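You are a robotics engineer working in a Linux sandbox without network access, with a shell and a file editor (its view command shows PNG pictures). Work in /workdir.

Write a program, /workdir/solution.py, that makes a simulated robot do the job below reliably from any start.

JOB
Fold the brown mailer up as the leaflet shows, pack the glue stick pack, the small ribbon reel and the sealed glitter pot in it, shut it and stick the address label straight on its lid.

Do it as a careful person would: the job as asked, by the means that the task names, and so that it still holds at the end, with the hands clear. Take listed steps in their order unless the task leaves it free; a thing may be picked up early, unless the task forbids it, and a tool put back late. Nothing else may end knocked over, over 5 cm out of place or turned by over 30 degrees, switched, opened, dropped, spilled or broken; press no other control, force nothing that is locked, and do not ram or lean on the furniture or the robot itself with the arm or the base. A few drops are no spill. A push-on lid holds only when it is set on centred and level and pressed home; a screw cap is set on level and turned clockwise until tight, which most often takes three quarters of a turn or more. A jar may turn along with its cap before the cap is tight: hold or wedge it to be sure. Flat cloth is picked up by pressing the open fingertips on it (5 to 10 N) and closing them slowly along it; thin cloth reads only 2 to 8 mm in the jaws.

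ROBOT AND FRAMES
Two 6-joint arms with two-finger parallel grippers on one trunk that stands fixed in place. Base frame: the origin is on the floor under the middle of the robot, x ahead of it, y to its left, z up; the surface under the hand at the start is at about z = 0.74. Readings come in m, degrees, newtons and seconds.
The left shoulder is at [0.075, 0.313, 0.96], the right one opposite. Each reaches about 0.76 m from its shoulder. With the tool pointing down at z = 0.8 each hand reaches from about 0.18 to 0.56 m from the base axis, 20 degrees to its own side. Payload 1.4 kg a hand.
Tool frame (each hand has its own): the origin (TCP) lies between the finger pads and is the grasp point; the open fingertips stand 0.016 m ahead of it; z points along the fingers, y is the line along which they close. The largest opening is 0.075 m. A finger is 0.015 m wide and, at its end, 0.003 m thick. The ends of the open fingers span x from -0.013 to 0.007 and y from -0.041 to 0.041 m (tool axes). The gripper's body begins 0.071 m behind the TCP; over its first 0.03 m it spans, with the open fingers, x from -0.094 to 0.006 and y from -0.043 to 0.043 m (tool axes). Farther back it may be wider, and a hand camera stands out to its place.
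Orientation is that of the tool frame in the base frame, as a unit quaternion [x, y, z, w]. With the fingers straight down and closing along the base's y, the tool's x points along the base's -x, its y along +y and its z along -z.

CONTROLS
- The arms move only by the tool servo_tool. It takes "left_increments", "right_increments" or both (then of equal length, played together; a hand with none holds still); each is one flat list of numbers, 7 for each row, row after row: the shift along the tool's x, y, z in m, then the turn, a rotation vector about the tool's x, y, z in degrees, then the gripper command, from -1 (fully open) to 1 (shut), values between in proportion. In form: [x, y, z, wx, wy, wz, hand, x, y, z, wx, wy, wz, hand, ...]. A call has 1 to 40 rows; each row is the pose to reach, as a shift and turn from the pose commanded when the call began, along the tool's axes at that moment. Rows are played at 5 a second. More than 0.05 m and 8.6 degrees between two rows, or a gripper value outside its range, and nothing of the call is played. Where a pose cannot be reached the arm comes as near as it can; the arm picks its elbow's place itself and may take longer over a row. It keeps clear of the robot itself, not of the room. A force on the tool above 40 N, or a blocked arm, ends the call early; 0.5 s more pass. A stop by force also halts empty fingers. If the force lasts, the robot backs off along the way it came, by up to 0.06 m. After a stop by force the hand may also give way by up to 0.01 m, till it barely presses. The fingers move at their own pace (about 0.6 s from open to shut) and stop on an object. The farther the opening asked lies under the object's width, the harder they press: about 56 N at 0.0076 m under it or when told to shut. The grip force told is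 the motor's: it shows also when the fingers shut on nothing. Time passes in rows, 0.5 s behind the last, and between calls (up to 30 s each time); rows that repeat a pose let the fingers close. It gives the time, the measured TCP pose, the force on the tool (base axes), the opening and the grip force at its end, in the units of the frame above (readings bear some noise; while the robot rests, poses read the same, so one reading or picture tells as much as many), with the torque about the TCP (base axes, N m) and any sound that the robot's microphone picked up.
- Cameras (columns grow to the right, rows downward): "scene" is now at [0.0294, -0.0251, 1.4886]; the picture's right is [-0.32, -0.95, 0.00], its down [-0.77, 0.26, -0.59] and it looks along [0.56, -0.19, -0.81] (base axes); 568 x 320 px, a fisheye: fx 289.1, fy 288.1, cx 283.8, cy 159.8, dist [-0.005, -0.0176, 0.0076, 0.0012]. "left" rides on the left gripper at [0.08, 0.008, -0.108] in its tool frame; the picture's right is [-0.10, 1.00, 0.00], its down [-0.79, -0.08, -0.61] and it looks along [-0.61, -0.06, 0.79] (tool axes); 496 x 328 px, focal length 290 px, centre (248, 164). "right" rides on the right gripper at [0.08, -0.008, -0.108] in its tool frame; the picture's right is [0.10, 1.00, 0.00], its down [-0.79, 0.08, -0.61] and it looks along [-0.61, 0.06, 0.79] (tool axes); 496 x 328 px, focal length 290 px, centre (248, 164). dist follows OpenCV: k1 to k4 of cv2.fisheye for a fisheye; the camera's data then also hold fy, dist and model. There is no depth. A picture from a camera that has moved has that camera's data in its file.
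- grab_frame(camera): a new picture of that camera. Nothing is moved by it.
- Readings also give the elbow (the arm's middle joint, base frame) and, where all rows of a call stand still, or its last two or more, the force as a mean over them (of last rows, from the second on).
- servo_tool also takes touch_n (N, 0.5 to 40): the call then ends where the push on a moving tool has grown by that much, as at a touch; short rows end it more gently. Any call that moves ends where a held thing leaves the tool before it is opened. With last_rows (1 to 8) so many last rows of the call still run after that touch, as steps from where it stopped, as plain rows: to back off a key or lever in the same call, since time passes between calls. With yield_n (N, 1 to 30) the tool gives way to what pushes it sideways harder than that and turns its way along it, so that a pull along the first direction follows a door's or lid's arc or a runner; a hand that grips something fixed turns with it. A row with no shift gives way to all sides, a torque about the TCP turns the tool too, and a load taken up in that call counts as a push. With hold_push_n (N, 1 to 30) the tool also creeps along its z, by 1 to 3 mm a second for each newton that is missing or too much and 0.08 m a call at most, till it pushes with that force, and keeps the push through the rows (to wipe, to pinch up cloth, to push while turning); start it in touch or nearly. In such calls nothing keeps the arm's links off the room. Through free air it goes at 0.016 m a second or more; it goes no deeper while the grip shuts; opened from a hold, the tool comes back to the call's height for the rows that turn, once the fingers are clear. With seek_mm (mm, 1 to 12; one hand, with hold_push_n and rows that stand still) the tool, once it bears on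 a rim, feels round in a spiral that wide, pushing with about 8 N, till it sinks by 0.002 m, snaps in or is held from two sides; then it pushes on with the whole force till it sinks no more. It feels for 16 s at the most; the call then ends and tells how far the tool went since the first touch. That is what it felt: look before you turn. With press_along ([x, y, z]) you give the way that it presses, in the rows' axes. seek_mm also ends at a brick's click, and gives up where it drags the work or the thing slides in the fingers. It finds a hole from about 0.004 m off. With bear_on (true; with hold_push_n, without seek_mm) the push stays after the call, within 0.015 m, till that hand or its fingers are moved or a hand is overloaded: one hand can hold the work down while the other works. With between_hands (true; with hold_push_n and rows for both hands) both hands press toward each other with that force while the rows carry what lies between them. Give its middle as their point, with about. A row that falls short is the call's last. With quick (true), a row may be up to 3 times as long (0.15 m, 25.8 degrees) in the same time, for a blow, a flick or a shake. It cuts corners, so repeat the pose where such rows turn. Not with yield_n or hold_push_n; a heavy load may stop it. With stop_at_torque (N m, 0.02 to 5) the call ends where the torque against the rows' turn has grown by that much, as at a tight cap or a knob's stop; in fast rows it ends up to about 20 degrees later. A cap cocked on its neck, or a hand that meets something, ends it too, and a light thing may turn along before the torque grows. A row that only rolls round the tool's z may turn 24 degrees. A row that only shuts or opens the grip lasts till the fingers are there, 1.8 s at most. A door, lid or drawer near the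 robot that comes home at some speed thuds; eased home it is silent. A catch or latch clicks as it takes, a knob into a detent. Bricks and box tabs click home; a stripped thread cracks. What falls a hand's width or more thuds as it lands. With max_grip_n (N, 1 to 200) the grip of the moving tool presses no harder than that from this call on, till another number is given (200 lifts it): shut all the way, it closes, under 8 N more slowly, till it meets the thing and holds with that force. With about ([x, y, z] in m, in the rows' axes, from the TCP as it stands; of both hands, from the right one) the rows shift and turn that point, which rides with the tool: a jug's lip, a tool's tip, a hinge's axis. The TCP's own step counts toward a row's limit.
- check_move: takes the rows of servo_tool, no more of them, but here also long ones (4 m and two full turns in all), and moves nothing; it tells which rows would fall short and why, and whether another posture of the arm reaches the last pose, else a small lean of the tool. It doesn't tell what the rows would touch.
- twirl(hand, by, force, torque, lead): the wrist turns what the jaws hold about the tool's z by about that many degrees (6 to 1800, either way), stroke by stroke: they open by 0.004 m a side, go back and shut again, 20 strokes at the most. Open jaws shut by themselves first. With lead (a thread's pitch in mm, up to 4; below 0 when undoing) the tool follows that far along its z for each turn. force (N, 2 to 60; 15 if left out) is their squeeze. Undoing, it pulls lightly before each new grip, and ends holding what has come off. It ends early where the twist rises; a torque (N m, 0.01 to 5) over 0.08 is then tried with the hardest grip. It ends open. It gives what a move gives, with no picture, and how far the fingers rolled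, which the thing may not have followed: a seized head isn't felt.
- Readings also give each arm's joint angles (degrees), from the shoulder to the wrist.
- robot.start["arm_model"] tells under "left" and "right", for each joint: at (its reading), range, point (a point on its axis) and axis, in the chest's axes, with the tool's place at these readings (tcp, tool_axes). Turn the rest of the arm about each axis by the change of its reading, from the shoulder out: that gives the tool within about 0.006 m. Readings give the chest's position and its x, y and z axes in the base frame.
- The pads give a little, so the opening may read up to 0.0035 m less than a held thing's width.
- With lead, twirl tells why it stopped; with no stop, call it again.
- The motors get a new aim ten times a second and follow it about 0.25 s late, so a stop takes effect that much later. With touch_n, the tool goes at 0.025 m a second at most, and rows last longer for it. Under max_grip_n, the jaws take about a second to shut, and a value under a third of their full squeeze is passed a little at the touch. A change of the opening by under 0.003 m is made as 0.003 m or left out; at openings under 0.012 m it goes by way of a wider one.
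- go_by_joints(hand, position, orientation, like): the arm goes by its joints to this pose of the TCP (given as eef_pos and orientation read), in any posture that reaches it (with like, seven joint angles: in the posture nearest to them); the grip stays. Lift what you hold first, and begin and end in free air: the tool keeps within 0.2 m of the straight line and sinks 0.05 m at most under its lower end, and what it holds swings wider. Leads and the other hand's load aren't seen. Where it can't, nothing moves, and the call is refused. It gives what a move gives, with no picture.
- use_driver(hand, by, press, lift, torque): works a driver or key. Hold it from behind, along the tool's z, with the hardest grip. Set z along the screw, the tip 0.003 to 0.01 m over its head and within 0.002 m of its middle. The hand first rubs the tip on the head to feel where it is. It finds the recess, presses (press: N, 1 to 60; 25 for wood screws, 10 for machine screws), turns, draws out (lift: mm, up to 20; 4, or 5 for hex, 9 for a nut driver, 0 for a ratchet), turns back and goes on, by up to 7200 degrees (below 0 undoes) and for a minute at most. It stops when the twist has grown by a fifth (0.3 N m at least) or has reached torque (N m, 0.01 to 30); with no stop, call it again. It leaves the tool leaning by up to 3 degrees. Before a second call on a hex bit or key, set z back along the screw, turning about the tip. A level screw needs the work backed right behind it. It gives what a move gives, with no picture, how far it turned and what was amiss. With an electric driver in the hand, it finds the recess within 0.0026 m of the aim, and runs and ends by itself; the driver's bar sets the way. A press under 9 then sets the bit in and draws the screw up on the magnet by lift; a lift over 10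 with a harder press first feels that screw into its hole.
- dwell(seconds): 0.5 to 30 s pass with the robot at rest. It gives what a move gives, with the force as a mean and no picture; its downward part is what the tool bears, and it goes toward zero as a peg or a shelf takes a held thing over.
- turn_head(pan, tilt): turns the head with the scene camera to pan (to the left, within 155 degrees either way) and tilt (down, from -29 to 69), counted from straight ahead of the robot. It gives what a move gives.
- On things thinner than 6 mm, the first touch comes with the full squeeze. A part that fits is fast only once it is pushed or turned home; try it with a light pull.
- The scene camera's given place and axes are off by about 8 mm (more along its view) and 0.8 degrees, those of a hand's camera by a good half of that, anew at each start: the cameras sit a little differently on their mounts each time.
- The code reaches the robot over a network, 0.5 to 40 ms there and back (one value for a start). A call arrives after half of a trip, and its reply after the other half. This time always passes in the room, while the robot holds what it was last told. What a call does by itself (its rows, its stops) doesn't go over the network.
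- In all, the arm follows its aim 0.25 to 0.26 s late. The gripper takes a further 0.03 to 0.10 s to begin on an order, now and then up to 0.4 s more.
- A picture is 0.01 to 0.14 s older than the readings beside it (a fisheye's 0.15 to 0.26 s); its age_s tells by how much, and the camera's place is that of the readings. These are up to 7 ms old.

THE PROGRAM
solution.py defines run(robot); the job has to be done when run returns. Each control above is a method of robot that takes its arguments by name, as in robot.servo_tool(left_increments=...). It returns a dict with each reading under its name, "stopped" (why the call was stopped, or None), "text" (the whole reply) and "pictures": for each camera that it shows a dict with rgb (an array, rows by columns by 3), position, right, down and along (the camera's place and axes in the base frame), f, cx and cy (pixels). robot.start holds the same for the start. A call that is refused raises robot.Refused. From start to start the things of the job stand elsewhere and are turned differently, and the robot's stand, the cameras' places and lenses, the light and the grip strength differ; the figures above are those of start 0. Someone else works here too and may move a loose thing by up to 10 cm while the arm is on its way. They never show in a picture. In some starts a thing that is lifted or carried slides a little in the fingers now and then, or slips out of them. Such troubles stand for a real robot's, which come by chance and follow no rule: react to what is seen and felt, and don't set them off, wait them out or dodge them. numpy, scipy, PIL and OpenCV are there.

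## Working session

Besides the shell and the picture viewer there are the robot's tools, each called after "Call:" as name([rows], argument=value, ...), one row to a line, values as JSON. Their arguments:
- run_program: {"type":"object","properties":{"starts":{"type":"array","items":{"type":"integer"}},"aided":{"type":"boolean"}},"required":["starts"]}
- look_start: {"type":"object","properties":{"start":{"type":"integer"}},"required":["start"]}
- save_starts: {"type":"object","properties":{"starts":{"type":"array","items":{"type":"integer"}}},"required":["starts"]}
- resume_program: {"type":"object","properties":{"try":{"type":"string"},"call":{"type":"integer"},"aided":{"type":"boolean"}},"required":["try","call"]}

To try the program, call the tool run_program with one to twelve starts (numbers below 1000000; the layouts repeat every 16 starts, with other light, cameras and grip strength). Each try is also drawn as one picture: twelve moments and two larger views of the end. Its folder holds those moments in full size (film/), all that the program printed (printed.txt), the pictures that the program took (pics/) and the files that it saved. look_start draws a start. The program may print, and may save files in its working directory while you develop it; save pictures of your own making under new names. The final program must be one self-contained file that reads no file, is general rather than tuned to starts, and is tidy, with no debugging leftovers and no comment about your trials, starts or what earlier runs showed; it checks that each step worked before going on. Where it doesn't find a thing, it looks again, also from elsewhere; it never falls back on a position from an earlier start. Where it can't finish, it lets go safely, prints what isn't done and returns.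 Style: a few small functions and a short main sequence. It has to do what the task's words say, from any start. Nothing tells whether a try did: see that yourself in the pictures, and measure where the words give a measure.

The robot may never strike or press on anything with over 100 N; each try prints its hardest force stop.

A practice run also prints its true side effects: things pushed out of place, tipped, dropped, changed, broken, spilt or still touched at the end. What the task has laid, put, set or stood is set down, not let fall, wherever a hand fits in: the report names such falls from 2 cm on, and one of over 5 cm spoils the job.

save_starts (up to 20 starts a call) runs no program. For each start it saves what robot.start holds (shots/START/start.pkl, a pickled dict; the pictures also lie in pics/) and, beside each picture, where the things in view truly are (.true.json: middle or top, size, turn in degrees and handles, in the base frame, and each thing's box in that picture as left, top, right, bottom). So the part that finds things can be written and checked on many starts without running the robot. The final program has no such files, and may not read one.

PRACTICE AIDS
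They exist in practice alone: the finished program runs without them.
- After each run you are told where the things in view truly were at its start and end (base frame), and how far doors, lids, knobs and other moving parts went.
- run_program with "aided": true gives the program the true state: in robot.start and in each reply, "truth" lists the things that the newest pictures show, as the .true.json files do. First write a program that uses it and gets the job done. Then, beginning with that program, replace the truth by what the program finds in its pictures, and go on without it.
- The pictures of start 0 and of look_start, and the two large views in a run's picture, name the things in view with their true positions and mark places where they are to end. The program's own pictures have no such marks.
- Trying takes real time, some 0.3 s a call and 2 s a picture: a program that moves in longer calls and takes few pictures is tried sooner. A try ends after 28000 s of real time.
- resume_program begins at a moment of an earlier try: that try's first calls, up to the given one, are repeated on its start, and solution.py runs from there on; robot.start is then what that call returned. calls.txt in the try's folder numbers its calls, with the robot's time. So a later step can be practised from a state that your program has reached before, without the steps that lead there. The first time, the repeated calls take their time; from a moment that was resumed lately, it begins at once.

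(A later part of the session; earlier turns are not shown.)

```bash
cd /workdir && cat src/50_rig.py src/20_arm.py
```

```text
# ---------------------------------------------------------------- moving and looking

OPEN = 0.075
FRICTION = np.array([.2, .25, .25, .2, .3, .2])  # degrees by which each joint trails its command
FLEX = 0.00025                                   # metres per newton by which the links bend, unseen by the readings
Way = namedtuple('Way', 'tip R opening force step', defaults=(0., np.zeros(3), 0.04))
Load = namedtuple('Load', 'taken angle')         # the way in which a held thing was taken, and the tool's lean or swing in it


def raised(way, height):
    return Way(way.tip + height * Z, way.R, way.opening)


def backed(way, distance):
    return Way(way.tip - distance * way.R[:, 2], way.R, way.opening)


def touching(point, R, toward=-Z, force=0 * Z, step=0.015):
    """The way that puts the shut fingers' foremost corner, toward a direction, on this point."""
    x, y, _ = np.tanh(R.T @ toward / 0.1)
    return Way(point - R @ [0.0075 * x - 0.0025, 0.003 * y, 0], R, 0., force, step)


def leg(hand, start, end, count):
    """Poses from one set of joint angles to another, with the fingertips on a straight line if that is in reach."""
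    poses = [forward(hand, q)[:2] for q in np.linspace(start, end, count + 1)]
    straight = [(tip, R) for tip, (_, R) in zip(np.linspace(poses[0][0], poses[-1][0], count + 1), poses)]
    return straight if all(joints(hand, *pose)[1] > 1 for pose in straight[1:-1]) else poses


def too_far(poses, step):
    return any(np.linalg.norm(b[0] - a[0]) > step or np.linalg.norm(spin_between(a[1], b[1])) > 8 for a, b in zip(poses, poses[1:]))


class Rig:
    """The robot, moved in true coordinates, and what its pictures have told."""

    def __init__(self, robot):
        self.robot, self.reply, self.known, self.clicks, self.head = robot, robot.start, Estimate(), 0, (0, 0)
        self.lag = {hand: np.zeros(6) for hand in SIDE}
        self.aim = {hand: joints(hand, *self.read(hand))[0] for hand in SIDE}
        self.last = {hand: Way(*self.read(hand), OPEN) for hand in SIDE}
        self.opening, self.load, self.room = {hand: OPEN for hand in SIDE}, {}, None

    def read(self, hand):
        R = Rotation.from_quat(self.reply[f'{hand}_orientation']).as_matrix()
        return np.array(self.reply[f'{hand}_eef_pos']) + TIP * R[:, 2], R

    def pose(self, hand):
        return as_it_is(hand, self.known.state[ARM[hand]], *self.read(hand))[:2]

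    def width(self, hand):
        return self.reply[f'{hand}_grip_width']

    def command(self, hand, way):
        """The joint angles for a way, and the degrees left to the joints or the millimetres left to the body."""
        q, margin = command_for(hand, self.known.state[ARM[hand]], way.tip + FLEX * way.force, way.R, way.force)
        return q, min(margin, 1000 * gap_to_body(hand, *forward(hand, q)[:2], way.opening) - 6)

    def adapted(self, hand, way):
        """The way with the tool turned a little, if it has to be, till it is in reach."""
        for _ in range(9):
            if self.command(hand, way)[1] > 1:
                return way
            way = max((way._replace(R=spin(2 * axis) @ way.R) for axis in DIRECTIONS), key=lambda way: self.command(hand, way)[1])
        raise Trouble('a pose is out of reach')

    def reaches(self, hand, ways, margin=3):
        return all(self.command(hand, way)[1] > margin for way in ways)

    def ease(self, hand, ways):
        least = min(self.command(hand, way)[1] for way in ways)
        return min(20, least) + 4 * min(0, least - 3)

    def settle(self, *hands):
        """Take the commanded pose from the readings, of hands that rest in free air."""
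        for hand in hands:
            self.aim[hand] = joints(hand, *self.read(hand))[0] + self.lag[hand]

    def plan(self, paths):
        """The rows that take the hands through these ways, and the row at which each way ends."""
        rows, ends = {hand: [(*forward(hand, self.aim[hand])[:2], None)] for hand in paths}, []
        for ways in zip(*paths.values()):
            legs = {}
            for hand, way in zip(paths, ways):
                q = self.command(hand, way)[0]
                self.lag[hand] = np.clip(q - self.aim[hand] + 2 * self.lag[hand], -FRICTION, FRICTION)
                legs[hand], self.aim[hand] = (self.aim[hand], q + self.lag[hand]), q + self.lag[hand]
            count = 1
            while any(too_far(leg(hand, *legs[hand], count), way.step) for hand, way in zip(paths, ways)):
                count += 1
            for hand, way in zip(paths, ways):
                rows[hand] += [(*pose, way.opening) for pose in leg(hand, *legs[hand], count)[1:]]
            ends.append(count + sum(ends[-1:]))
        return rows, ends

    def move(self, paths, tries=4):
        """Take one hand or both through equally many ways, and go on after a harmless stop."""
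        if not tries:
            raise Trouble('a move was stopped again and again')
        paths = {hand: [self.adapted(hand, way) for way in ways] for hand, ways in paths.items()}
        rows, ends = self.plan(paths)
        self.last.update({hand: ways[-1] for hand, ways in paths.items()})
        for first in range(0, ends[-1], 40):
            row = self.play({hand: rows[hand][first:first + 41] for hand in paths})
            if row:
                return self.move({hand: ways[np.searchsorted(ends[:-1], first + row):] for hand, ways in paths.items()}, tries - 1)

    def play(self, rows, **options):
        """Tells the row of a harmless stop: card that gave way between the jaws, or a jolt on the hand that holds still."""
        increments, before = {}, dict(self.opening)
        for hand, ((tip0, R0, _), *rest) in rows.items():
            increments[f'{hand}_increments'] = [
                float(value) for tip, R, opening in rest for value in
                (*(R0.T @ (tip - TIP * R[:, 2] - tip0) + TIP * Z), *spin_between(R0, R), 1 - 2 * opening / OPEN)]
        try:
            self.reply = self.robot.servo_tool(**increments, **options)
        except self.robot.Refused as refusal:
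            self.settle(*rows)
            raise Trouble(f'a move was refused: {refusal}')
        self.clicks += 'click' in self.reply['text']
        self.opening.update({hand: poses[-1][2] for hand, poses in rows.items()})
        why = self.reply['stopped'] or 'out of reach' * ('out of reach' in self.reply['text'])
        if not why:
            return None
        for hand in SIDE if self.reply['stopped'] else rows:
            self.lag[hand] = np.zeros(6)
            self.settle(hand)
        stop = re.search(r'row (\d+) \((left|right) hand', why)
        if not stop or stop[2] in rows and not ('left the tool' in why and before[stop[2]] + self.width(stop[2]) > 0.001):
            raise Trouble(f'a move ended early: {why}')
        for hand in SIDE.keys() - rows.keys():
            if self.last[hand].force[2] < -5:
                self.move({hand: [self.last[hand]._replace(force=0.75 * self.last[hand].force)]})
        return int(stop[1])

    def arrive(self, paths):
        """A move that ends in free air, and lasts till the arms have stopped swaying."""
        self.move(paths)
        for _ in range(8):
            before = [self.read(hand)[0] for hand in paths]
            self.wait(0.5)
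            if np.abs(np.subtract(before, [self.read(hand)[0] for hand in paths])).max() < 0.0006:
                break
        self.settle(*paths)

    def grip(self, hand, opening, **options):
        """Open or shut the jaws where they are. Tells how far they stay apart."""
        for _ in range(3):
            if not self.play({hand: [(*forward(hand, self.aim[hand])[:2], opening)] * 2}, **options):
                break
        return self.width(hand)

    def wait(self, seconds):
        self.reply = self.robot.dwell(seconds=seconds)

    def turn_head(self, pan, tilt):
        if np.abs(np.subtract(self.head, (pan, tilt))).max() > 1:
            self.reply, self.head = self.robot.turn_head(pan=float(pan), tilt=float(tilt)), (pan, tilt)
            self.wait(0.5)

    def view(self, camera):
        self.reply = {**self.reply, **self.robot.grab_frame(camera=camera)}
        return make_view(camera, self.reply['pictures'][camera], {hand: self.read(hand) for hand in SIDE},
                         {hand: self.width(hand) for hand in SIDE})

    def look(self, camera):
        return self.known.take_in(self.view(camera))

    def glance(self, hand):
        """Check a hand's place against the mailer from close by."""
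        self.known.doubt(POSE, (0.002, 0.002, 1))
        self.look(hand)

    def spot(self, camera, thing, near, reach):
        return sight(self.known.state, self.view(camera), thing, np.asarray(near), reach)

    def spot_label(self, camera, near, yaw, tilt=0):
        return sight_label(self.known.state, self.view(camera), near, yaw, tilt)

    def mailer(self, hand='right'):
        return Place(self.known.pose, -SIDE[hand])


class Place:
    """The mailer's axes on the table; with u mirrored, the left hand can do as the right one does."""

    def __init__(self, pose, mirror=1):
        self.origin, self.axes = np.array([*pose[:2], TABLE]), spin(pose[2] * Z) * [mirror, 1, 1]
        self.u, self.v = self.axes.T[:2]

    def at(self, u, v, w=0.):
        return self.origin + self.axes @ [u, v, w]

    def tool(self, lean_u, lean_v, camera):
        """A tool that leans toward +u and +v, with its camera toward a bearing counted from u."""
        return frame(-self.axes @ np.r_[np.tan(np.radians([lean_u, lean_v])), 1], self.axes @ [cosd(camera), sind(camera), 0])


def between(x, xs, rows):
    """Rows of numbers, given at the places xs, interpolated at x."""
    return np.array([np.interp(x, xs, column) for column in np.transpose(rows)])


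def leaning(heading, lean, tilt=0):
    """A tool that leans toward its camera, which points to this heading, and is tilted about that direction."""
    return spin(heading * Z) @ spin(tilt * X) @ Place([0, 0, 0]).tool(lean, 0, 0)


def from_shoulder(hand, point, lean, sideways=0, roll=0):
    """A tool at this point that leans toward its shoulder and sideways; at no roll its camera is on the shoulder's side."""
    back = shoulder(hand) - point
    return Place([0, 0, np.degrees(np.arctan2(back[1], back[0]))]).tool(lean, sideways * SIDE[hand], roll * SIDE[hand])


def come_down(rig, ways, height=0.09):
    """Bring hands to just above these ways."""
    rig.arrive({hand: [raised(way, height), raised(way, 0.012)] for hand, way in ways.items()})


def press(rig, hand, way, newtons):
    pressing = way._replace(force=-newtons * Z, step=0.012)
    rig.move({hand: [way._replace(step=0.004), pressing]})
    return pressing


def step_through(rig, hand, ways):
    """Go through these ways one by one, so that the fingers keep up."""
    for way in ways:
        rig.move({hand: [way]})


def let_go(rig, ways, height=0.09):
    rig.arrive({hand: [way._replace(force=0 * Z, step=0.02), raised(way, height)] for hand, way in ways.items()})


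def park(rig, *hands, wide=False):
    """Lift these hands and take them to their own sides, where their cameras see the mailer, or far out of the way."""
    paths = {}
    for hand in hands:
        if wide:
            spot = np.array([0.22, 0.52 * SIDE[hand], 0.95])
            R = from_shoulder(hand, spot, 0, 0, 45)
        else:
            spot = np.array([0.27, np.clip(rig.known.pose[1], -0.1, 0.03) + 0.23 * SIDE[hand], 0.99])
            R = leaning(125 * SIDE[hand], 35)
        tip, now = rig.pose(hand)
        lifted, parked = Way(tip + max(0, 0.87 - tip[2]) * Z, now, rig.opening[hand]), Way(spot, R, rig.opening[hand])
        paths[hand] = [lifted if rig.reaches(hand, [lifted]) else parked, parked, parked._replace(opening=0.)]
    rig.arrive(paths)


def retreat(rig, *hands):
    """Let go of any card, and draw the hands back along their fingers; one that holds the mailer down goes last."""
    for hand in sorted(hands, key=lambda hand: -rig.last[hand].force[2]):
        if rig.width(hand) > 0.001 and hand not in rig.load:
            rig.grip(hand, min(OPEN, max(rig.width(hand), 0.01) + 0.02), max_grip_n=200)
        here = Way(*rig.pose(hand), rig.opening[hand], step=0.02)
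        if here.tip[2] < 0.97:
            away = [way for way in (backed(here, 0.08), raised(here, 0.06), backed(here, 0.03)) if rig.reaches(hand, [way], 1)]
            rig.arrive({hand: [here] + away[:1]})


def find_mailer(rig, yaws):
    """Search the table for the mailer, turned to one of these yaws."""
    for pan, tilt in (0, 62), (-12, 58), (12, 58):
        rig.turn_head(pan, tilt)
        view = rig.view('scene')
        for _ in range(2):
            rig.known.reset(POSE, search_pose(rig.known.state, view, yaws)[POSE], (0.008, 0.008, 3))
        if rig.known.take_in(view):
            return view
    raise Trouble('the mailer is not to be seen')


def locate(rig):
    """Fit the mailer anew in the scene camera's picture; search for it if it has been moved."""
    rig.turn_head(0, 62)
    rig.known.doubt(POSE, (0.006, 0.006, 3))
    if not rig.look('scene'):
        park(rig, *SIDE, wide=True)
        find_mailer(rig, rig.known.pose[2] + np.arange(-60, 61, 5))
    return rig.mailer()


def survey(rig, creases):
    """Measure these creases and the mailer's pose with all three cameras; search for it if it has been moved."""
    park(rig, *SIDE)
    rig.turn_head(0, 62)
    views, known = [rig.view(camera) for camera in ('scene', *SIDE)], rig.known
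    state, covariance = known.state.copy(), known.covariance.copy()
    for span in 0, 20, 90:
        if span:
            known.reset(POSE, search_pose(state, views[0], state[POSE][2] + np.arange(-span, span + 1, 5))[POSE], (0.005, 0.005, 2))
        known.doubt(POSE, (0.006, 0.006, 3))
        known.measure(views, creases)
        if sum(known.take_in(view) for view in views) > 1:
            return
        known.state, known.covariance = state.copy(), covariance.copy()
    park(rig, *SIDE, wide=True)
    find_mailer(rig, range(0, 360, 5))


def viewing_way(rig, hand, target, lean, sideways, roll):
    """A way from which the hand's camera sees the target, drawn toward the shoulder till it is in reach."""
    for nearer in np.arange(0, 0.3, 0.02):
        point = target + nearer * unit((shoulder(hand) - target) * [1, 1, 0])
        R = from_shoulder(hand, point, lean, sideways, roll)
        ray = R @ unit(np.array([-0.35, 0, 1]))
        way = Way(point + 0.1 * Z - 0.06 * ray * [1, 1, 0] / max(0.5, -ray[2]), R, OPEN)
        if rig.reaches(hand, [way], 8):
            return way
    raise Trouble('the mailer is out of reach')


def calibrate(rig, hand):
    """Learn the arm's errors from pictures of the flat blank in several postures."""
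    views = []
    for posture in (10, 0, 0), (30, 0, 95), (20, 30, 60), (20, -25, -60), (35, 0, -95):
        rig.arrive({hand: [viewing_way(rig, hand, rig.mailer().at(0, 0.04), *posture)]})
        views.append(rig.view(hand))
        if not rig.known.take_in(views[-1]):
            park(rig, hand)
            locate(rig)
    rig.known.take_in_fingertips(views)
    park(rig, hand)

# ---------------------------------------------------------------- the arms

LIMITS = np.array([[-148, 173], [-88, 118], [2, 175], [-88, 88], [2, 178], [-118, 118]], float)
STIFFNESS = np.array([80, 80, 80, 11, 11, 11.])  # N m per radian
STAND = np.array([0.15, 0.85])                   # how far forward and up the robot's stand reaches
MOST_GIVE = 0.109                                # an arm that stays farther from its command counts as blocked
TIP = 0.016                                      # the fingertips stand this far ahead of the TCP


def shoulder(hand):
    return np.array([0.06, 0.3 * SIDE[hand], 0.96])


def joints(hand, tip, R):
    """Joint angles for a pose of the fingertips, and how many degrees they stay within their limits."""
    s = SIDE[hand]
    wrist = tip - R @ [0.044, 0, 0.1663 + TIP] - shoulder(hand)
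    swing = np.degrees(np.arctan2(wrist[1], wrist[0]))
    pitch, yaw, roll = Rotation.from_matrix(spin(-swing * Z) @ R @ DOWN).as_euler('YXZ', degrees=True)
    r, h = np.hypot(*wrist[:2]) - 0.02 + 0.074 * sind(pitch), wrist[2] + 0.074 * cosd(pitch)
    a, b, d = 0.264, 0.2522, np.hypot(r, h)
    bend, rise = np.degrees(np.arccos(np.clip([(d * d - a * a - b * b) / (2 * a * b), (d * d + a * a - b * b) / (2 * a * d)], -1, 1)))
    upper, elbow = np.degrees(np.arctan2(r, h)) - rise, bend + 13.76
    q = np.array([-s * swing, upper, elbow, 180 + pitch - upper - elbow, 90 + s * yaw, s * roll])
    return q, min(*(q - LIMITS[:, 0]), *(LIMITS[:, 1] - q), 1000 * (a + b - d) - 2)


def forward(hand, q):
    """The pose of the fingertips for joint angles, and each joint's axis and a point on it."""
    s = SIDE[hand]
    links = [(shoulder(hand), -s * Z, 0), ([0.02, 0, 0], Y, 0), ([0, 0, 0.264], Y, 90),
             ([0.245, 0, 0.06], Y, 90), ([0, 0, -0.074], s * X, 90), ([0, 0, 0], s * Z, 0)]
    p, R, axes, points = np.zeros(3), np.eye(3), [], []
    for (offset, axis, zero), angle in zip(links, q):
        p = p + R @ offset
        axes.append(R @ axis)
        points.append(p)
        R = R @ spin(axis * (angle - zero))
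    return p + R @ [-0.044, 0, -0.1663 - TIP], R @ DOWN, np.array(axes), np.array(points)


def as_it_is(hand, errors, tip, R):
    """The true pose for a pose that is read, and the twists of the errors: shift, tilt, joint offsets."""
    tilt, base = spin([*errors[3:5], 0]), shoulder(hand)
    tip, R, axes, points = forward(hand, joints(hand, tip, R)[0] + errors[5:11])
    moved = (np.vstack([tip, base, base, points]) - base) @ tilt.T + base + errors[:3]
    return moved[0], tilt @ R, np.vstack([shifts(np.eye(3)), turns(np.vstack([X, Y, axes @ tilt.T]), moved[1:])])


def command_for(hand, errors, tip, R, force):
    """The joint angles to command for the soft arm to be at a true pose and exert a force there, and their margin."""
    tilt, base = spin([*errors[3:5], 0]), shoulder(hand)
    tip = tilt.T @ (tip - errors[:3] - base) + base
    q, margin = joints(hand, tip, tilt.T @ R)
    axes, points = forward(hand, q)[2:]
    levers = np.cross(axes, tip - points)
    give = levers @ force / STIFFNESS
    q = q - errors[5:11] + np.degrees(give) * MOST_GIVE / max(MOST_GIVE, np.linalg.norm(give @ levers))
    return q, min(margin + 5, *(q - LIMITS[:, 0]), *(LIMITS[:, 1] - q), q[2] - 16)


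def hand_balls(tip, R, opening):
    """Balls (x, y, z, radius) that fill the fingers and the gripper with its camera."""
    finger = [(-2, 2, -4, 6), (-6, 3, -14, 9), (-5, 6, -28, 11), (-20, 5, -28, 11), (-9, 10, -48, 16), (-34, 10, -48, 16),
              (-12, 14, -70, 19), (-38, 14, -70, 19), (-62, 14, -70, 19)]
    body = [(x, y, -102, 22) for x in (-12, -44, -76) for y in (-25, 25)] + [(-87, y, -102, 16) for y in (-37, 37)]
    body += [(-44, 0, -140, 36), (40, 0, -150, 20), (88, 0, -141, 26)]
    balls = np.array([(x, s * (y + 500 * opening), z, r) for s in (-1, 1) for x, y, z, r in finger] + body) / 1000
    return np.c_[tip + balls[:, :3] @ R.T, balls[:, 3]]


def arm_balls(hand, tip, R, opening):
    axes, points = forward(hand, joints(hand, tip, R)[0])[2:]
    motor = [(*(points[4] + SIDE[hand] * out * axes[4]), 0.036) for out in (0.045, 0.072)]
    links = np.vstack([np.linspace(a, b, 6) for a, b in zip(points[1:4], points[2:5])])
    return np.vstack([hand_balls(tip, R, opening), motor, np.c_[links, np.full(len(links), 0.05)]])


def gap_to_body(hand, tip, R, opening):
    """How far the arm stays from the stand, and the hand from its shoulder."""
    arm, gripper = arm_balls(hand, tip, R, opening), hand_balls(tip, R, opening)
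    return min((np.hypot(*np.maximum(arm[:, [0, 2]] - STAND, 0).T) - arm[:, 3]).min(),
               (np.linalg.norm(gripper[:, :2] - shoulder(hand)[:2], axis=1) - gripper[:, 3]).min() - 0.065)
```

```bash
cd /workdir && cat dev/debug.py dev/full.py mk.sh final.sh sm.sh lg.sh; ./lg.sh 103_start58 220 | tail -40
```

```text
# ================================================================ DEBUG (not part of the final program)
import pickle, time, traceback, os, glob, builtins
np.set_printoptions(precision=1, suppress=True, linewidth=200)
_log = open('log.txt', 'w', buffering=1)
def log(*a, **k): builtins.print(*a, file=_log, **k)
def fmt(v): return '(' + ' '.join(f'{x:.0f}' for x in v) + ')'
def short(n): return n.replace('brown mailer ', '').replace(' wall', '').replace('lid wing', 'wing').replace('tuck ', '')
def tiny(n): return n.replace('right ', 'R').replace('left ', 'L').replace(' ear', 'E')
class Proxy:
    def __init__(s, robot): s.r = robot; s.start = robot.start; s.Refused = robot.Refused; s.calls = 0; s.T = {}; s.seen = []; s.note(robot.start); s.t0 = time.time(); s.time = 0
    def note(s, r):
        if r.get('truth'): s.seen = [short(t['name']) for t in r['truth']]
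        for t in r.get('truth') or []: s.T[short(t['name'])] = t
        s.time = r.get('time_s', 0)
    def __getattr__(s, name):
        def call(**kw):
            s.calls += 1; r = getattr(s.r, name)(**kw); s.note(r)
            extra = [l for l in r.get('text', '').split('\n') if l and not l.startswith(('left_', 'right_', 'time_s', 'chest', 'head', 'left joints', 'right joints', 'stops so far'))]
            if extra and name != 'grab_frame': log('   >>', ' | '.join(extra)[:300])
            return r
        return call
    shown = {}
    def changed(s):
        o = [n for n in sorted(s.T) if 'now' in s.T[n] and abs(s.T[n]['now'] - s.shown.get(n, 0)) > 0.9]
        s.shown.update({n: s.T[n]['now'] for n in o})
        return ' '.join(f"{tiny(n)}={s.T[n]['now']:.0f}" for n in o)
    def angles(s):
        m = s.T.get('brown mailer')
        if not m: return ''
        return f"{fmt(1000 * np.array(m['centre']))} {m['yaw']:.0f} t{m['tilt']} " + s.changed()
_move, _view, _take, _wait = Rig.move, Rig.view, Estimate.take_in, Rig.wait
_shots = []
def _dbg_move(rig, paths, *a, **k):
    who = [f.name for f in traceback.extract_stack()[:-1] if not f.name.startswith(('_', '<')) and f.name not in ('step_through', 'move', 'arrive', 'trace')][-1]
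    try: _move(rig, paths, *a, **k)
    except Trouble as t:
        log('   !!', t, {h: [round(rig.command(h, w)[1]) for w in ws] for h, ws in paths.items()}); raise
    finally:
        m = rig.mailer(); o = f'{rig.robot.calls} {who}:'
        for h, ws in paths.items():
            tip = rig.pose(h)[0]
            o += f" {h[0]}{fmt(m.axes.T @ (tip - m.origin) * 1000)} e{fmt(m.axes.T @ (tip - ws[-1].tip) * 1000)} F{fmt(m.axes.T @ rig.reply[h + '_contact_force'])} w{rig.width(h) * 1000:.0f}" + (f"/{rig.reply[h + '_finger_force']:.0f}N" if rig.reply[h + '_finger_force'] > 1 and rig.width(h) > 0.0008 else '')
        if who != 'park': log(o, '|', rig.robot.angles())
_grip = Rig.grip
def _dbg_grip(rig, hand, opening, **k):
    w = _grip(rig, hand, opening, **k); m = rig.mailer()
    log(f"{rig.robot.calls} grip {hand[0]}{fmt(m.axes.T @ (rig.pose(hand)[0] - m.origin) * 1000)} F{fmt(m.axes.T @ rig.reply[hand + '_contact_force'])} w{w * 1000:.1f}/{rig.reply[hand + '_finger_force']:.0f}N |", rig.robot.angles()); return w
Rig.grip = _dbg_grip
def _dbg_wait(rig, s):
    _wait(rig, s)
    if s > 0.6: log(rig.robot.calls, 'wait', s, '|', rig.robot.angles())
def _dbg_view(rig, camera):
    t = dict(rig.robot.T); v = _view(rig, camera); global _rig; _rig = rig
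    pickle.dump(dict(name=camera, picture=v.picture, poses=v.poses, openings=v.openings, state=rig.known.state.copy(), covariance=rig.known.covariance.copy(), truth=dict(rig.robot.T), seen=rig.robot.seen), open(f'view{rig.robot.calls:04d}.pkl', 'wb'))
    return v
def _dbg_take(known, view, *a):
    before = known.state.copy(); ok = _take(known, view, *a); f = support(known.state, view); o = ''
    if view.name in SIDE:
        rel = lambda st: Place(st[POSE]).axes.T @ (as_it_is(view.name, st[ARM[view.name]], *view.poses[view.name])[0] - Place(st[POSE]).origin) * 1000
        o = f'dtip{fmt(rel(known.state) - rel(before))}'
    log(f'{_rig.robot.calls}   look {view.name} {"ok" if ok else "FAIL"} n{len(f)} {f.mean() if len(f) else 0:.2f} {o} {fmt(known.pose * [1000, 1000, 1])}', ' '.join(f'{tiny(c)}={known.angle(c):.0f}~{known.spread(c):.0f}' for c in CREASES if abs(known.angle(c)) > 2.5), '|', _rig.robot.angles())
    return ok
Rig.move, Rig.view, Estimate.take_in, Rig.wait = _dbg_move, _dbg_view, _dbg_take, _dbg_wait
def mark(rig, name):
    pickle.dump(dict(calls=rig.robot.calls, T=rig.robot.T, state=rig.known.state, covariance=rig.known.covariance, rig={k: v for k, v in vars(rig).items() if k not in ('robot', 'reply', 'known', 'room', 'last', 'load')}, room=vars(rig.room) if getattr(rig, 'room', None) else None), open(f'mark_{name}.pkl', 'wb'))
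    log(f'== {name}: call {rig.robot.calls}, t={rig.robot.time:.0f} s, real {time.time() - rig.robot.t0:.0f} s')
def begin(robot, run=None, name=None):
    rig = Rig(Proxy(robot))
    if run:
        d = pickle.load(open(glob.glob(f'/workdir/runs/{run}*/mark_{name}.pkl')[0], 'rb'))
        if d.get('room'): rig.room = Room.__new__(Room); vars(rig.room).update(d['room'])
        vars(rig).update(d['rig']); rig.known.state, rig.known.covariance, rig.robot.calls = d['state'], d['covariance'], d['calls']; rig.robot.T = {**d['T'], **rig.robot.T}
    return rig
def run(robot):
    try: test(robot)
    except Exception: log(traceback.format_exc()[-900:])
def cheat(rig):
    for c in CREASES:
        t = rig.robot.T.get(c) or rig.robot.T.get(c.replace(' top', ' top'))
        if t and 'now' in t: rig.known.expect(c, t['now'], 1.5)
TRUE = {'glue stick pack': 'glue stick pack', 'ribbon reel': 'small ribbon reel', 'glitter pot': 'sealed glitter pot', 'label': 'address label'}
_spot = Rig.spot
def _dbg_spot(rig, camera, thing, *a, **k):
    s = _spot(rig, camera, thing, *a, **k); t = rig.robot.T.get(TRUE[thing.name])
    log(f'{rig.robot.calls}   spot {camera} {thing.name}:', s and f'{fmt(s.centre * 1000)} y{s.yaw:.1f} f{s.fit:.2f}', t and f"| {fmt(np.array(t['centre']) * 1000)} y{t['yaw']:.0f} t{t['tilt']}")
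    if CHEAT and t and camera != 'scene' and thing in (REEL, POT) and (not s or np.linalg.norm((s.centre - t['centre'])[:2]) > 0.015):
        log('   CHEAT spot'); m = rig.robot.T['brown mailer']; s = Sight(np.array(t['centre']) + np.r_[rig.known.pose[:2] - m['centre'][:2], 0], 0., 1.)
    return s
Rig.spot = _dbg_spot
_spot_label = Rig.spot_label
def _dbg_spot_label(rig, camera, *a, **k):
    s = _spot_label(rig, camera, *a, **k); t = rig.robot.T.get('address label')
    log(f'{rig.robot.calls}   spot {camera} label:', s and f'{fmt(s.centre * 1000)} y{s.yaw:.1f} f{s.fit:.2f}', t and f"| {fmt(np.array(t['centre']) * 1000)} y{t['yaw']:.0f} t{t['tilt']}")
    return s
Rig.spot_label = _dbg_spot_label
def items(rig):
    m = rig.robot.T.get('brown mailer')
    if m:
        p = Place([*m['centre'][:2], m['yaw']])
        log('   items', ' '.join(f"{k.split()[-1]}{fmt(p.axes.T @ (t['centre'] - p.origin) * 1000)} y{wrap(t['yaw'] - m['yaw']):.0f} t{t['tilt']}" for k in TRUE.values() for t in [rig.robot.T.get(k)] if t))

CHEAT = False
_survey = survey
def survey(rig, creases):
    before = {c: rig.known.angle(c) for c in creases}; t0 = time.process_time()
    _survey(rig, creases); T = rig.robot.T
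    log(f'{rig.robot.calls} SURVEY', ' '.join(f"{tiny(c)} {before[c]:.0f}>{rig.known.angle(c):.0f}/{T.get(c, {}).get('now', np.nan):.0f}" for c in creases), f'cpu{time.process_time() - t0:.1f}')
    pickle.dump(dict(creases=list(creases), before=before), open(f'survey{rig.robot.calls:04d}.pkl', 'wb'))
    if CHEAT:
        for c in CREASES:
            if 'now' in T.get(c, {}) and abs(T[c]['now'] - rig.known.angle(c)) > 8 and c in creases: log('   CHEAT', c); rig.known.expect(c, T[c]['now'], 2)
_retreat = retreat
def retreat(rig, *hands):
    import sys
    log('   TROUBLE', sys._getframe(1).f_locals.get('trouble', 'inner')); _retreat(rig, *hands)
def go(robot, run=None, first=0, last=99):
    rig = begin(robot, run, f's{first}') if run else begin(robot)
    for k, step in list(enumerate(JOB, -1))[first + bool(run):last + 1]:
        log('--', k, step.name); carry_out(rig, step); mark(rig, f's{k + 1}')
        if 'pack' in step.name or 'label' in step.name: items(rig)
    leave(rig); log('ALL DONE')
TRIES = 3
def test(robot): go(robot)
#!/bin/bash
cd /workdir; cat src/[1-8]*.py dev/debug.py "$@" > solution.py; python3 -c "import ast;ast.parse(open('solution.py').read())"
#!/bin/sh
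cat /workdir/src/[1-9]*.py > /workdir/solution.py
#!/bin/bash
# summary of a multi-start run
for d in $(ls -d /workdir/runs/${1}_* | sort -V); do echo "## $(basename $d) $(grep '^==' $d/log.txt | tail -1)"; grep -E "TROUBLE|!!|^[A-Za-z<].*(Error|Trouble|Slip)|ALL DONE" $d/log.txt | cut -c1-${2:-110}; done
#!/bin/bash
d=/workdir/runs/${1}; [ -d $d ] || d=$(ls -d /workdir/runs/${1}* | tail -1); echo $d; cat $d/log.txt | sed -E "s/ 74[01]\) / /; s/ t0 / /" | cut -c1-${2:-150}
   TROUBLE a move ended early: stopped in row 1 (right hand): the force on the tool passed its limit at 40 N (the readings are from after the stop); the commanded pose is now the measured one
587 retreat: l(-61 -27 258) e(-0 -1 -0) F(0 -0 -2) w0 | (418 -70 -85 
589 retreat: r(355 -166 147) e(-1 0 -0) F(-1 -0 -1) w0 | (418 -70 -85 
595   look scene ok n171 0.85  (414 -71 -85) front=88~0 back=90~0 lid=96~1 flap=90~2 LfrontE=83~1 LbackE=90~1 Louter=90~0 Ltop=90~1 Linner=84~1 Lwing=89~1 RfrontE=84~1 RbackE=88~1 Router=89~0 Rtop=90~1 Rinner=79~1 Rwing=
595   look left ok n201 0.73 dtip(0 -1 0) (414 -71 -85) front=88~0 back=90~0 lid=96~1 flap=90~2 LfrontE=83~1 LbackE=90~1 Louter=90~0 Ltop=90~1 Linner=84~1 Lwing=89~1 RfrontE=84~1 RbackE=88~1 Router=89~0 Rtop=90~1 Rinner=
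595   look right ok n199 0.74 dtip(0 0 0) (414 -71 -85) front=88~0 back=90~0 lid=95~1 flap=90~2 LfrontE=83~1 LbackE=90~1 Louter=90~0 Ltop=90~1 Linner=84~1 Lwing=89~1 RfrontE=84~1 RbackE=88~1 Router=89~0 Rtop=90~1 Rinner=
595 SURVEY lid 95>95/92 cpu0.7
596 overlook_lid: l(-30 -8 184) e(0 2 -1) F(-4 -4 -2) w0 | (418 -70 -85 
599   look left ok n164 0.62 dtip(-0 2 -1) (413 -71 -85) front=88~0 back=90~0 lid=95~1 flap=90~2 LfrontE=83~1 LbackE=90~1 Louter=90~0 Ltop=90~1 Linner=84~1 Lwing=89~1 RfrontE=84~1 RbackE=88~1 Router=89~0 Rtop=90~1 Rinner
600   spot left label: None | (290 -276 974) y56 t90
604   spot scene label: (679 -256 816) y-8.8 f0.58 | (225 -529 922) y-99 t90
   !! a pose is out of reach {'right': [-260, -256]}
604 peel_label: r(430 -234 210) e(162 -492 68) F(0 0 -0) w0 | (418 -70 -85 
   TROUBLE a pose is out of reach
605 retreat: l(-63 -27 254) e(-1 -0 -1) F(-0 0 -2) w0 | (418 -70 -85 
607 retreat: r(429 -233 270) e(-1 1 0) F(-1 -0 -1) w0 | (418 -70 -85 
613   look scene ok n169 0.84  (414 -71 -85) front=88~0 back=90~0 lid=96~1 flap=90~2 LfrontE=83~1 LbackE=90~1 Louter=90~0 Ltop=90~1 Linner=84~1 Lwing=89~1 RfrontE=84~1 RbackE=88~1 Router=89~0 Rtop=90~1 Rinner=79~1 Rwing=
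613   look left ok n204 0.73 dtip(0 -1 0) (414 -71 -85) front=88~0 back=90~0 lid=96~1 flap=90~2 LfrontE=83~1 LbackE=90~1 Louter=90~0 Ltop=90~1 Linner=84~1 Lwing=89~1 RfrontE=84~1 RbackE=88~1 Router=89~0 Rtop=90~1 Rinner=
613   look right ok n199 0.75 dtip(0 0 0) (414 -71 -85) front=88~0 back=90~0 lid=95~1 flap=90~2 LfrontE=83~1 LbackE=90~1 Louter=90~0 Ltop=90~1 Linner=84~1 Lwing=89~1 RfrontE=84~1 RbackE=88~1 Router=89~0 Rtop=90~1 Rinner=
613 SURVEY lid 95>95/92 cpu0.7
614 overlook_lid: l(-28 -8 189) e(2 2 4) F(-3 -2 -1) w0 | (418 -70 -85 
617   look left ok n165 0.65 dtip(0 1 -1) (413 -71 -85) front=88~0 back=90~0 lid=95~0 flap=90~2 LfrontE=83~1 LbackE=90~1 Louter=90~0 Ltop=90~1 Linner=84~1 Lwing=89~1 RfrontE=84~1 RbackE=88~1 Router=89~0 Rtop=90~1 Rinner=
618   spot left label: None | (290 -276 978) y55 t90
621   spot scene label: (679 -262 816) y-5.2 f0.56 | (226 -529 922) y-98 t90
   !! a pose is out of reach {'right': [-273, -269]}
621 peel_label: r(431 -233 210) e(157 -494 68) F(-1 0 -1) w0 | (418 -70 -85 
Traceback (most recent call last):
  File "solution.py", line 2026, in run
    try: test(robot)
         ~~~~^^^^^^^
  File "solution.py", line 2074, in test
    def test(robot): go(robot)
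                     ~~^^^^^^^
  File "solution.py", line 2070, in go
    log('--', k, step.name); carry_out(rig, step); mark(rig, f's{k + 1}')
                             ~~~~~~~~~^^^^^^^^^^^
  File "solution.py", line 1938, in carry_out
    raise Trouble(trouble)
<run_path>.Trouble: a pose is out of reach
```

```bash
cd /workdir && cat src/45_things.py src/85_pack.py
```

```text
# ---------------------------------------------------------------- finding the items and the label

# The tint tells the thing's own colour by the logarithms of red to green and of green to blue; the share is
# how much of the thing shows it at least, the rest being white. The spread is that of its height and its turns.
Thing = namedtuple('Thing', 'name corners tint share spread')
Sight = namedtuple('Sight', 'centre yaw fit')


def block(*size):
    return np.array([(x, y, z) for x in (-1, 1) for y in (-1, 1) for z in (-1, 1)]) * size / 2


def drum(diameter, height):
    return np.array([(cosd(a), sind(a), z) for a in range(0, 360, 12) for z in (-1, 1)]) * [diameter, diameter, height] / 2


PACK = Thing('glue stick pack', block(0.028, 0.104, 0.018), lambda warm, yellow: (warm < -0.3) & (yellow < 0.35), 0.3, (0.004, 20, 4, 40))
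REEL = Thing('ribbon reel', drum(0.053, 0.022), lambda warm, yellow: warm > 0.48, 0, (0.004, 1, 15, 15))
POT = Thing('glitter pot', drum(0.039, 0.025), lambda warm, yellow: (warm < 0) & (yellow > 0.35), 0.08, (0.004, 1, 15, 15))
LABEL = Thing('label', block(0.05, 0.075, 0), lambda warm, yellow: warm == np.inf, 0, (0.002, 20, 2, 2))


def white_masks(red, blue):
    """Guesses at what is white: a disc round a reel's dark hub, all above some brightness, or pale patches that edges enclose."""
    smooth = cv2.GaussianBlur(blue, (0, 0), 1.2)
    hub = cv2.erode(smooth, cv2.circle(np.zeros((19, 19), np.uint8), (9, 9), 9, 1)) - cv2.dilate(smooth, np.ones((3, 3)))
    if hub.max() > 0.35:
        yield cv2.circle(np.zeros(blue.shape, np.uint8), cv2.minMaxLoc(hub)[3], 27, 1, -1) > 0
    for drop in np.arange(0.08, 1.3, 0.06):
        yield blue > blue.max() - drop
    slope = np.linalg.norm(np.gradient(cv2.GaussianBlur(np.dstack([red, blue]), (0, 0), 0.8), axis=(0, 1)), axis=(0, 3))
    pale = (red - blue < 0.35) & (blue > np.percentile(blue, 90) - 0.6)
    for least in 0.02, 0.03, 0.045, 0.07:
        _, patches, stats, _ = cv2.connectedComponentsWithStats(np.uint8(slope < least), connectivity=4)
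        small = (stats[:, cv2.CC_STAT_AREA] > 80) & (stats[:, cv2.CC_STAT_AREA] < 5000)
        yield cv2.dilate(np.uint8(small[patches] & pale & (slope < least)), np.ones((5, 5))) > 0


def outlines(view, camera, thing, near, reach):
    """The convex outlines of blobs in the thing's colours, as they would lie on a level plane round a point."""
    corner, kernel = near[:2] - reach, np.ones((9, 9))
    cells = np.stack(np.meshgrid(*[np.arange(0, 2 * reach, 0.001)] * 2), -1) + corner
    pixels = np.float32(project(view.picture, camera, np.dstack([cells, np.full(cells.shape[:2], near[2])])))
    red, green, blue = cv2.split(np.log(cv2.remap(np.float32(view.picture['rgb']), pixels, None, cv2.INTER_LINEAR) + 8))
    tinted = cv2.morphologyEx(np.uint8(thing.tint(red - green, green - blue)), cv2.MORPH_OPEN, np.ones((3, 3)))
    for white in [red - green < -glare for glare in (9, 0.18, 0.1)] if thing is PACK else white_masks(red, blue):
        mask = cv2.morphologyEx(cv2.morphologyEx(tinted | white, cv2.MORPH_CLOSE, kernel), cv2.MORPH_OPEN, kernel)
        for blob in cv2.findContours(mask, cv2.RETR_LIST, cv2.CHAIN_APPROX_SIMPLE)[0]:
            (x, y, w, h), hull, area = cv2.boundingRect(blob), cv2.convexHull(blob), -cv2.contourArea(blob, True)
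            if area > 0.75 * cv2.contourArea(hull) and tinted[y:y + h, x:x + w].sum() >= thing.share * area:
                yield np.float32(hull[:, 0] / 1000 + corner)


def shadow(points, eye, height):
    """The convex outline that these points cover, seen from the eye, on a plane at this height."""
    flat = eye[:2] + (points - eye)[:, :2] * (height - eye[2]) / (points - eye)[:, 2:]
    return flat[cv2.convexHull(np.float32(flat), returnPoints=False)[:, 0]]


def beyond(hull, points):
    out = unit(np.roll(hull, -1, 0) - hull) @ [[0, -1], [1, 0]]
    return (points @ out.T - (hull * out).sum(1)).max(1)


def fit_outline(thing, outline, eye, height):
    """The pose in which the thing would show this outline, and how well it does (0 to 1)."""
    middle, size, angle = cv2.minAreaRect(outline)
    start, ring = np.r_[middle, height, (angle + 90 * (size[0] > size[1])) % 180 - 180, 0, 0], np.vstack([outline, outline[:1]])
    run = np.r_[0, np.cumsum(np.linalg.norm(np.diff(ring, axis=0), axis=1))]
    points, spread = between(np.linspace(0, run[-1], 48), run, ring).T, np.r_[0.02, 0.02, thing.spread]

    def hull(change):
        pose = start + change * spread
        return shadow(pose[:3] + Rotation.from_euler('ZXY', pose[3:], degrees=True).apply(thing.corners), eye, height)

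    best = least_squares(lambda change: np.r_[np.arcsinh(beyond(hull(change), points) / 0.002), change], np.zeros(6), max_nfev=20)
    areas = [cv2.contourArea(np.float32(shape)) for shape in (outline, hull(best.x))]
    pose = start + best.x * spread
    return Sight(pose[:3], pose[3], min(areas) / max(areas) - best.cost / 60)


def sight(state, view, thing, near, reach):
    """Where the picture shows the thing, within reach of a point and at about its height; None if nowhere."""
    camera, (width, length, _) = true_camera(state, view)[0], np.ptp(thing.corners, axis=0)
    postures = [thing] + [thing._replace(corners=thing.corners[:, ::-1], spread=PACK.spread)] * (thing in (PACK, POT))
    sights = [fit_outline(posture, outline, camera[0], near[2]) for outline in outlines(view, camera, thing, near, reach)
              if 0.55 < cv2.contourArea(outline) / width / length < 2.5 and 0.8 < max(cv2.minAreaRect(outline)[1]) / length < 2.2
              for posture in postures]
    return max((seen for seen in sights if seen.fit > 0.5), key=lambda seen: seen.fit, default=None)


def sight_label(state, view, near, yaw, tilt=0):
    """The pose, close to this one, in which the label's rim is brightest against its surroundings; None if there is none."""
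    camera, random = true_camera(state, view)[0], np.random.default_rng(0)
    image = cv2.GaussianBlur(np.log(np.float32(view.picture['rgb'][..., 2]) + 8), (0, 0), 0.7)
    outward = np.repeat([X, Y, -X, -Y], 10, 0)
    rim = (outward + np.tile(np.linspace(-0.9, 0.9, 10), 4)[:, None] * np.cross(Z, outward)) * LABEL.corners.max(0)
    spread = np.array([0.03, 0.03, 0.008, 12, 6, 3])
    start, changes = np.r_[near, yaw, tilt, 0], random.uniform(-1, 1, (12000, 6)) * [1, 1, 0.5, 1, 0.5, 0]
    for width in 0.003, 0.003, 0.002, 0.002, 0.0015, 0.001, 0.001:
        poses = start + changes * spread
        R = Rotation.from_euler('ZXY', poses[:, 3:], degrees=True)
        inner, outer = (sample(image, project(view.picture, camera, poses[:, None, :3] + (rim + side * outward) @ R.inv().as_matrix()))
                        for side in (-width, width))
        fits = np.nan_to_num(np.tanh((inner - outer) / 0.3)).mean(1) - 0.03 * (changes[:, 2:] ** 2).sum(1)
        best = np.argsort(-fits)[:30]
        changes = changes[best].repeat(50, 0) + random.normal(0, width, (1500, 6)) * [25, 25, 70, 50, 70, 70]
    return Sight(poses[best, :3].mean(0), poses[best, 3].mean(), fits[best[0]]) if fits[best[0]] > 0.62 else None


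# ---------------------------------------------------------------- packing

BEDS = {PACK.name: (0.0, 0.029), REEL.name: (-0.024, -0.001), POT.name: (0.037, -0.003)}


def search(rig, thing, near, reach):
    """Look for a thing with the scene camera, turned this way and that."""
    for pan, tilt in (0, 62), (25 * np.sign(near[1]), 60), (45 * np.sign(near[1]), 50):
        rig.turn_head(pan, tilt)
        seen = rig.spot('scene', thing, near, reach)
        if seen:
            return seen
    raise Trouble(f'the {thing.name} is not to be seen')


def hovering(thing, way):
    """The way from which the hand's camera sees a thing, clear of the fingers, that is to be taken in this way."""
    return Way(way.tip + way.R @ [0.8 * thing.corners.max() - 0.03, 0, -0.1], way.R, OPEN)


def grasp_of(rig, thing, seen):
    """The way to take an item, with the lowest corner of the fingers just over the table, and the lean of the tool in it."""
    home, opening = np.degrees(np.arctan2(*(shoulder('left') - seen.centre)[1::-1])), min(OPEN, np.ptp(thing.corners[:, 0]) + 0.03)
    if thing is PACK:
        tools = [(seen.yaw + turn, lean, tilt, abs(lean - 15) / 3 + abs(tilt) / 2) for turn in (-90, 90) for lean in (-15, 0, 15, 30) for tilt in (-15, 0, 15)]
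    else:
        tools = [(home + turn, lean, 0, abs(lean - 22) / 2 + abs(turn) / 15 + 6 * (lean < 12))
                 for turn in range(-100, 101, 20) for lean in (-20, -10, 0, 12, 22, 32)]
    choices = []
    for heading, lean, tilt, cost in tools:
        R = leaning(heading, lean, tilt)
        tip = np.r_[seen.centre[:2] + (0.007 * R[:, 2] + 0.004 * R[:, 0])[:2], TABLE + 0.002 + np.abs(R[2, :2]) @ [0.006, opening / 2]]
        way = Way(tip, R, opening, step=0.012)
        over = hovering(thing, way)
        cost += 200 * max(0, STAND[0] + 0.02 - (over.tip + R @ [0.08, 0, -0.124])[0]) + np.linalg.norm(spin_between(rig.pose('left')[1], R)) / 50
        choices.append((rig.ease('left', [way, over]) - cost, way, lean))
    return max(choices, key=lambda choice: choice[0])[1:]


def watch(rig, thing, seen):
    """Look at an item with the left camera till two pictures show it in the same place."""
    height = seen.centre[2]
    for _ in range(4):
        rig.arrive({'left': [hovering(thing, grasp_of(rig, thing, seen)[0])]})
        before, seen = seen, rig.spot('left', thing, [*seen.centre[:2], height], 0.14)
        if not seen:
            raise Trouble(f'the {thing.name} is no longer there')
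        if np.linalg.norm((seen.centre - before.centre)[:2]) < 0.006 and (thing is not PACK or abs(sind(seen.yaw - before.yaw)) < 0.15):
            break
    return seen


def pick(rig, thing, seen):
    """Take an item with the left hand."""
    way, lean = grasp_of(rig, thing, watch(rig, thing, seen))
    rig.move({'left': [backed(way, 0.05)._replace(step=0.03), raised(way, 0.016)._replace(step=0.012), way._replace(step=0.004)]})
    floor = rig.pose('left')[0][2] - way.tip[2]
    if floor > 0.019:
        raise Trouble(f'a finger landed on the {thing.name}')
    way = way._replace(tip=way.tip + (max(0, floor) + 0.001) * Z)
    rig.move({'left': [way]})
    if not (0.04 if thing is REEL else 0.012) < rig.grip('left', 0, max_grip_n=20) < np.ptp(thing.corners[:, 0]) + 0.009:
        rig.grip('left', way.opening)
        raise Trouble(f'the {thing.name} was missed')
    rig.load['left'] = Load(way, lean)
    rig.arrive({'left': [Way(way.tip + 0.02 * Z, way.R, step=0.015), Way(way.tip + 0.075 * Z, way.R)]})


def lay_in(rig, thing):
    """Bring the held item in over the front wall, feel for the floor clear of those that lie there, and set it down in its place."""
    mailer, (u, v), lean = rig.mailer(), BEDS[thing.name], rig.load['left'].angle
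    R = leaning(rig.known.pose[2] + 180, max(0, lean), -18) if thing is PACK else leaning(rig.known.pose[2] + 270, max(12, lean))
    way = lambda u, v, w, step, opening=0.: Way(mailer.at(u, v, w), R, opening, step=step)
    rig.arrive({'left': [way(u / 2, -0.08, 0.085, 0.03), way(u / 2, -0.002, 0.082, 0.02), way(u / 2, -0.002, 0.048, 0.012)]})
    if rig.width('left') < 0.01:
        raise Trouble(f'the {thing.name} slipped out')
    for short in 0.014, 0.022:
        rig.move({'left': [way(u, v - short, 0.044, 0.012), way(u, v - short, 0.026, 0.012), way(u, v - short, 0.005, 0.005)]})
        floor = rig.pose('left')[0][2] - TABLE
        if floor < 0.023:
            break
    rig.move({'left': [way(u, v - short, floor + 0.007, 0.005), way(u, v, floor + 0.007, 0.005), way(u, v, floor - 0.002, 0.005)]})
    opening = rig.width('left') + 0.008
    rig.grip('left', opening, max_grip_n=200)
    rig.load.clear()
    rig.arrive({'left': [way(u, v - 0.003, 0.034, 0.012, opening), way(u / 2, -0.01, 0.07, 0.02, opening), way(u / 2, -0.08, 0.09, 0.04, opening)]})
```

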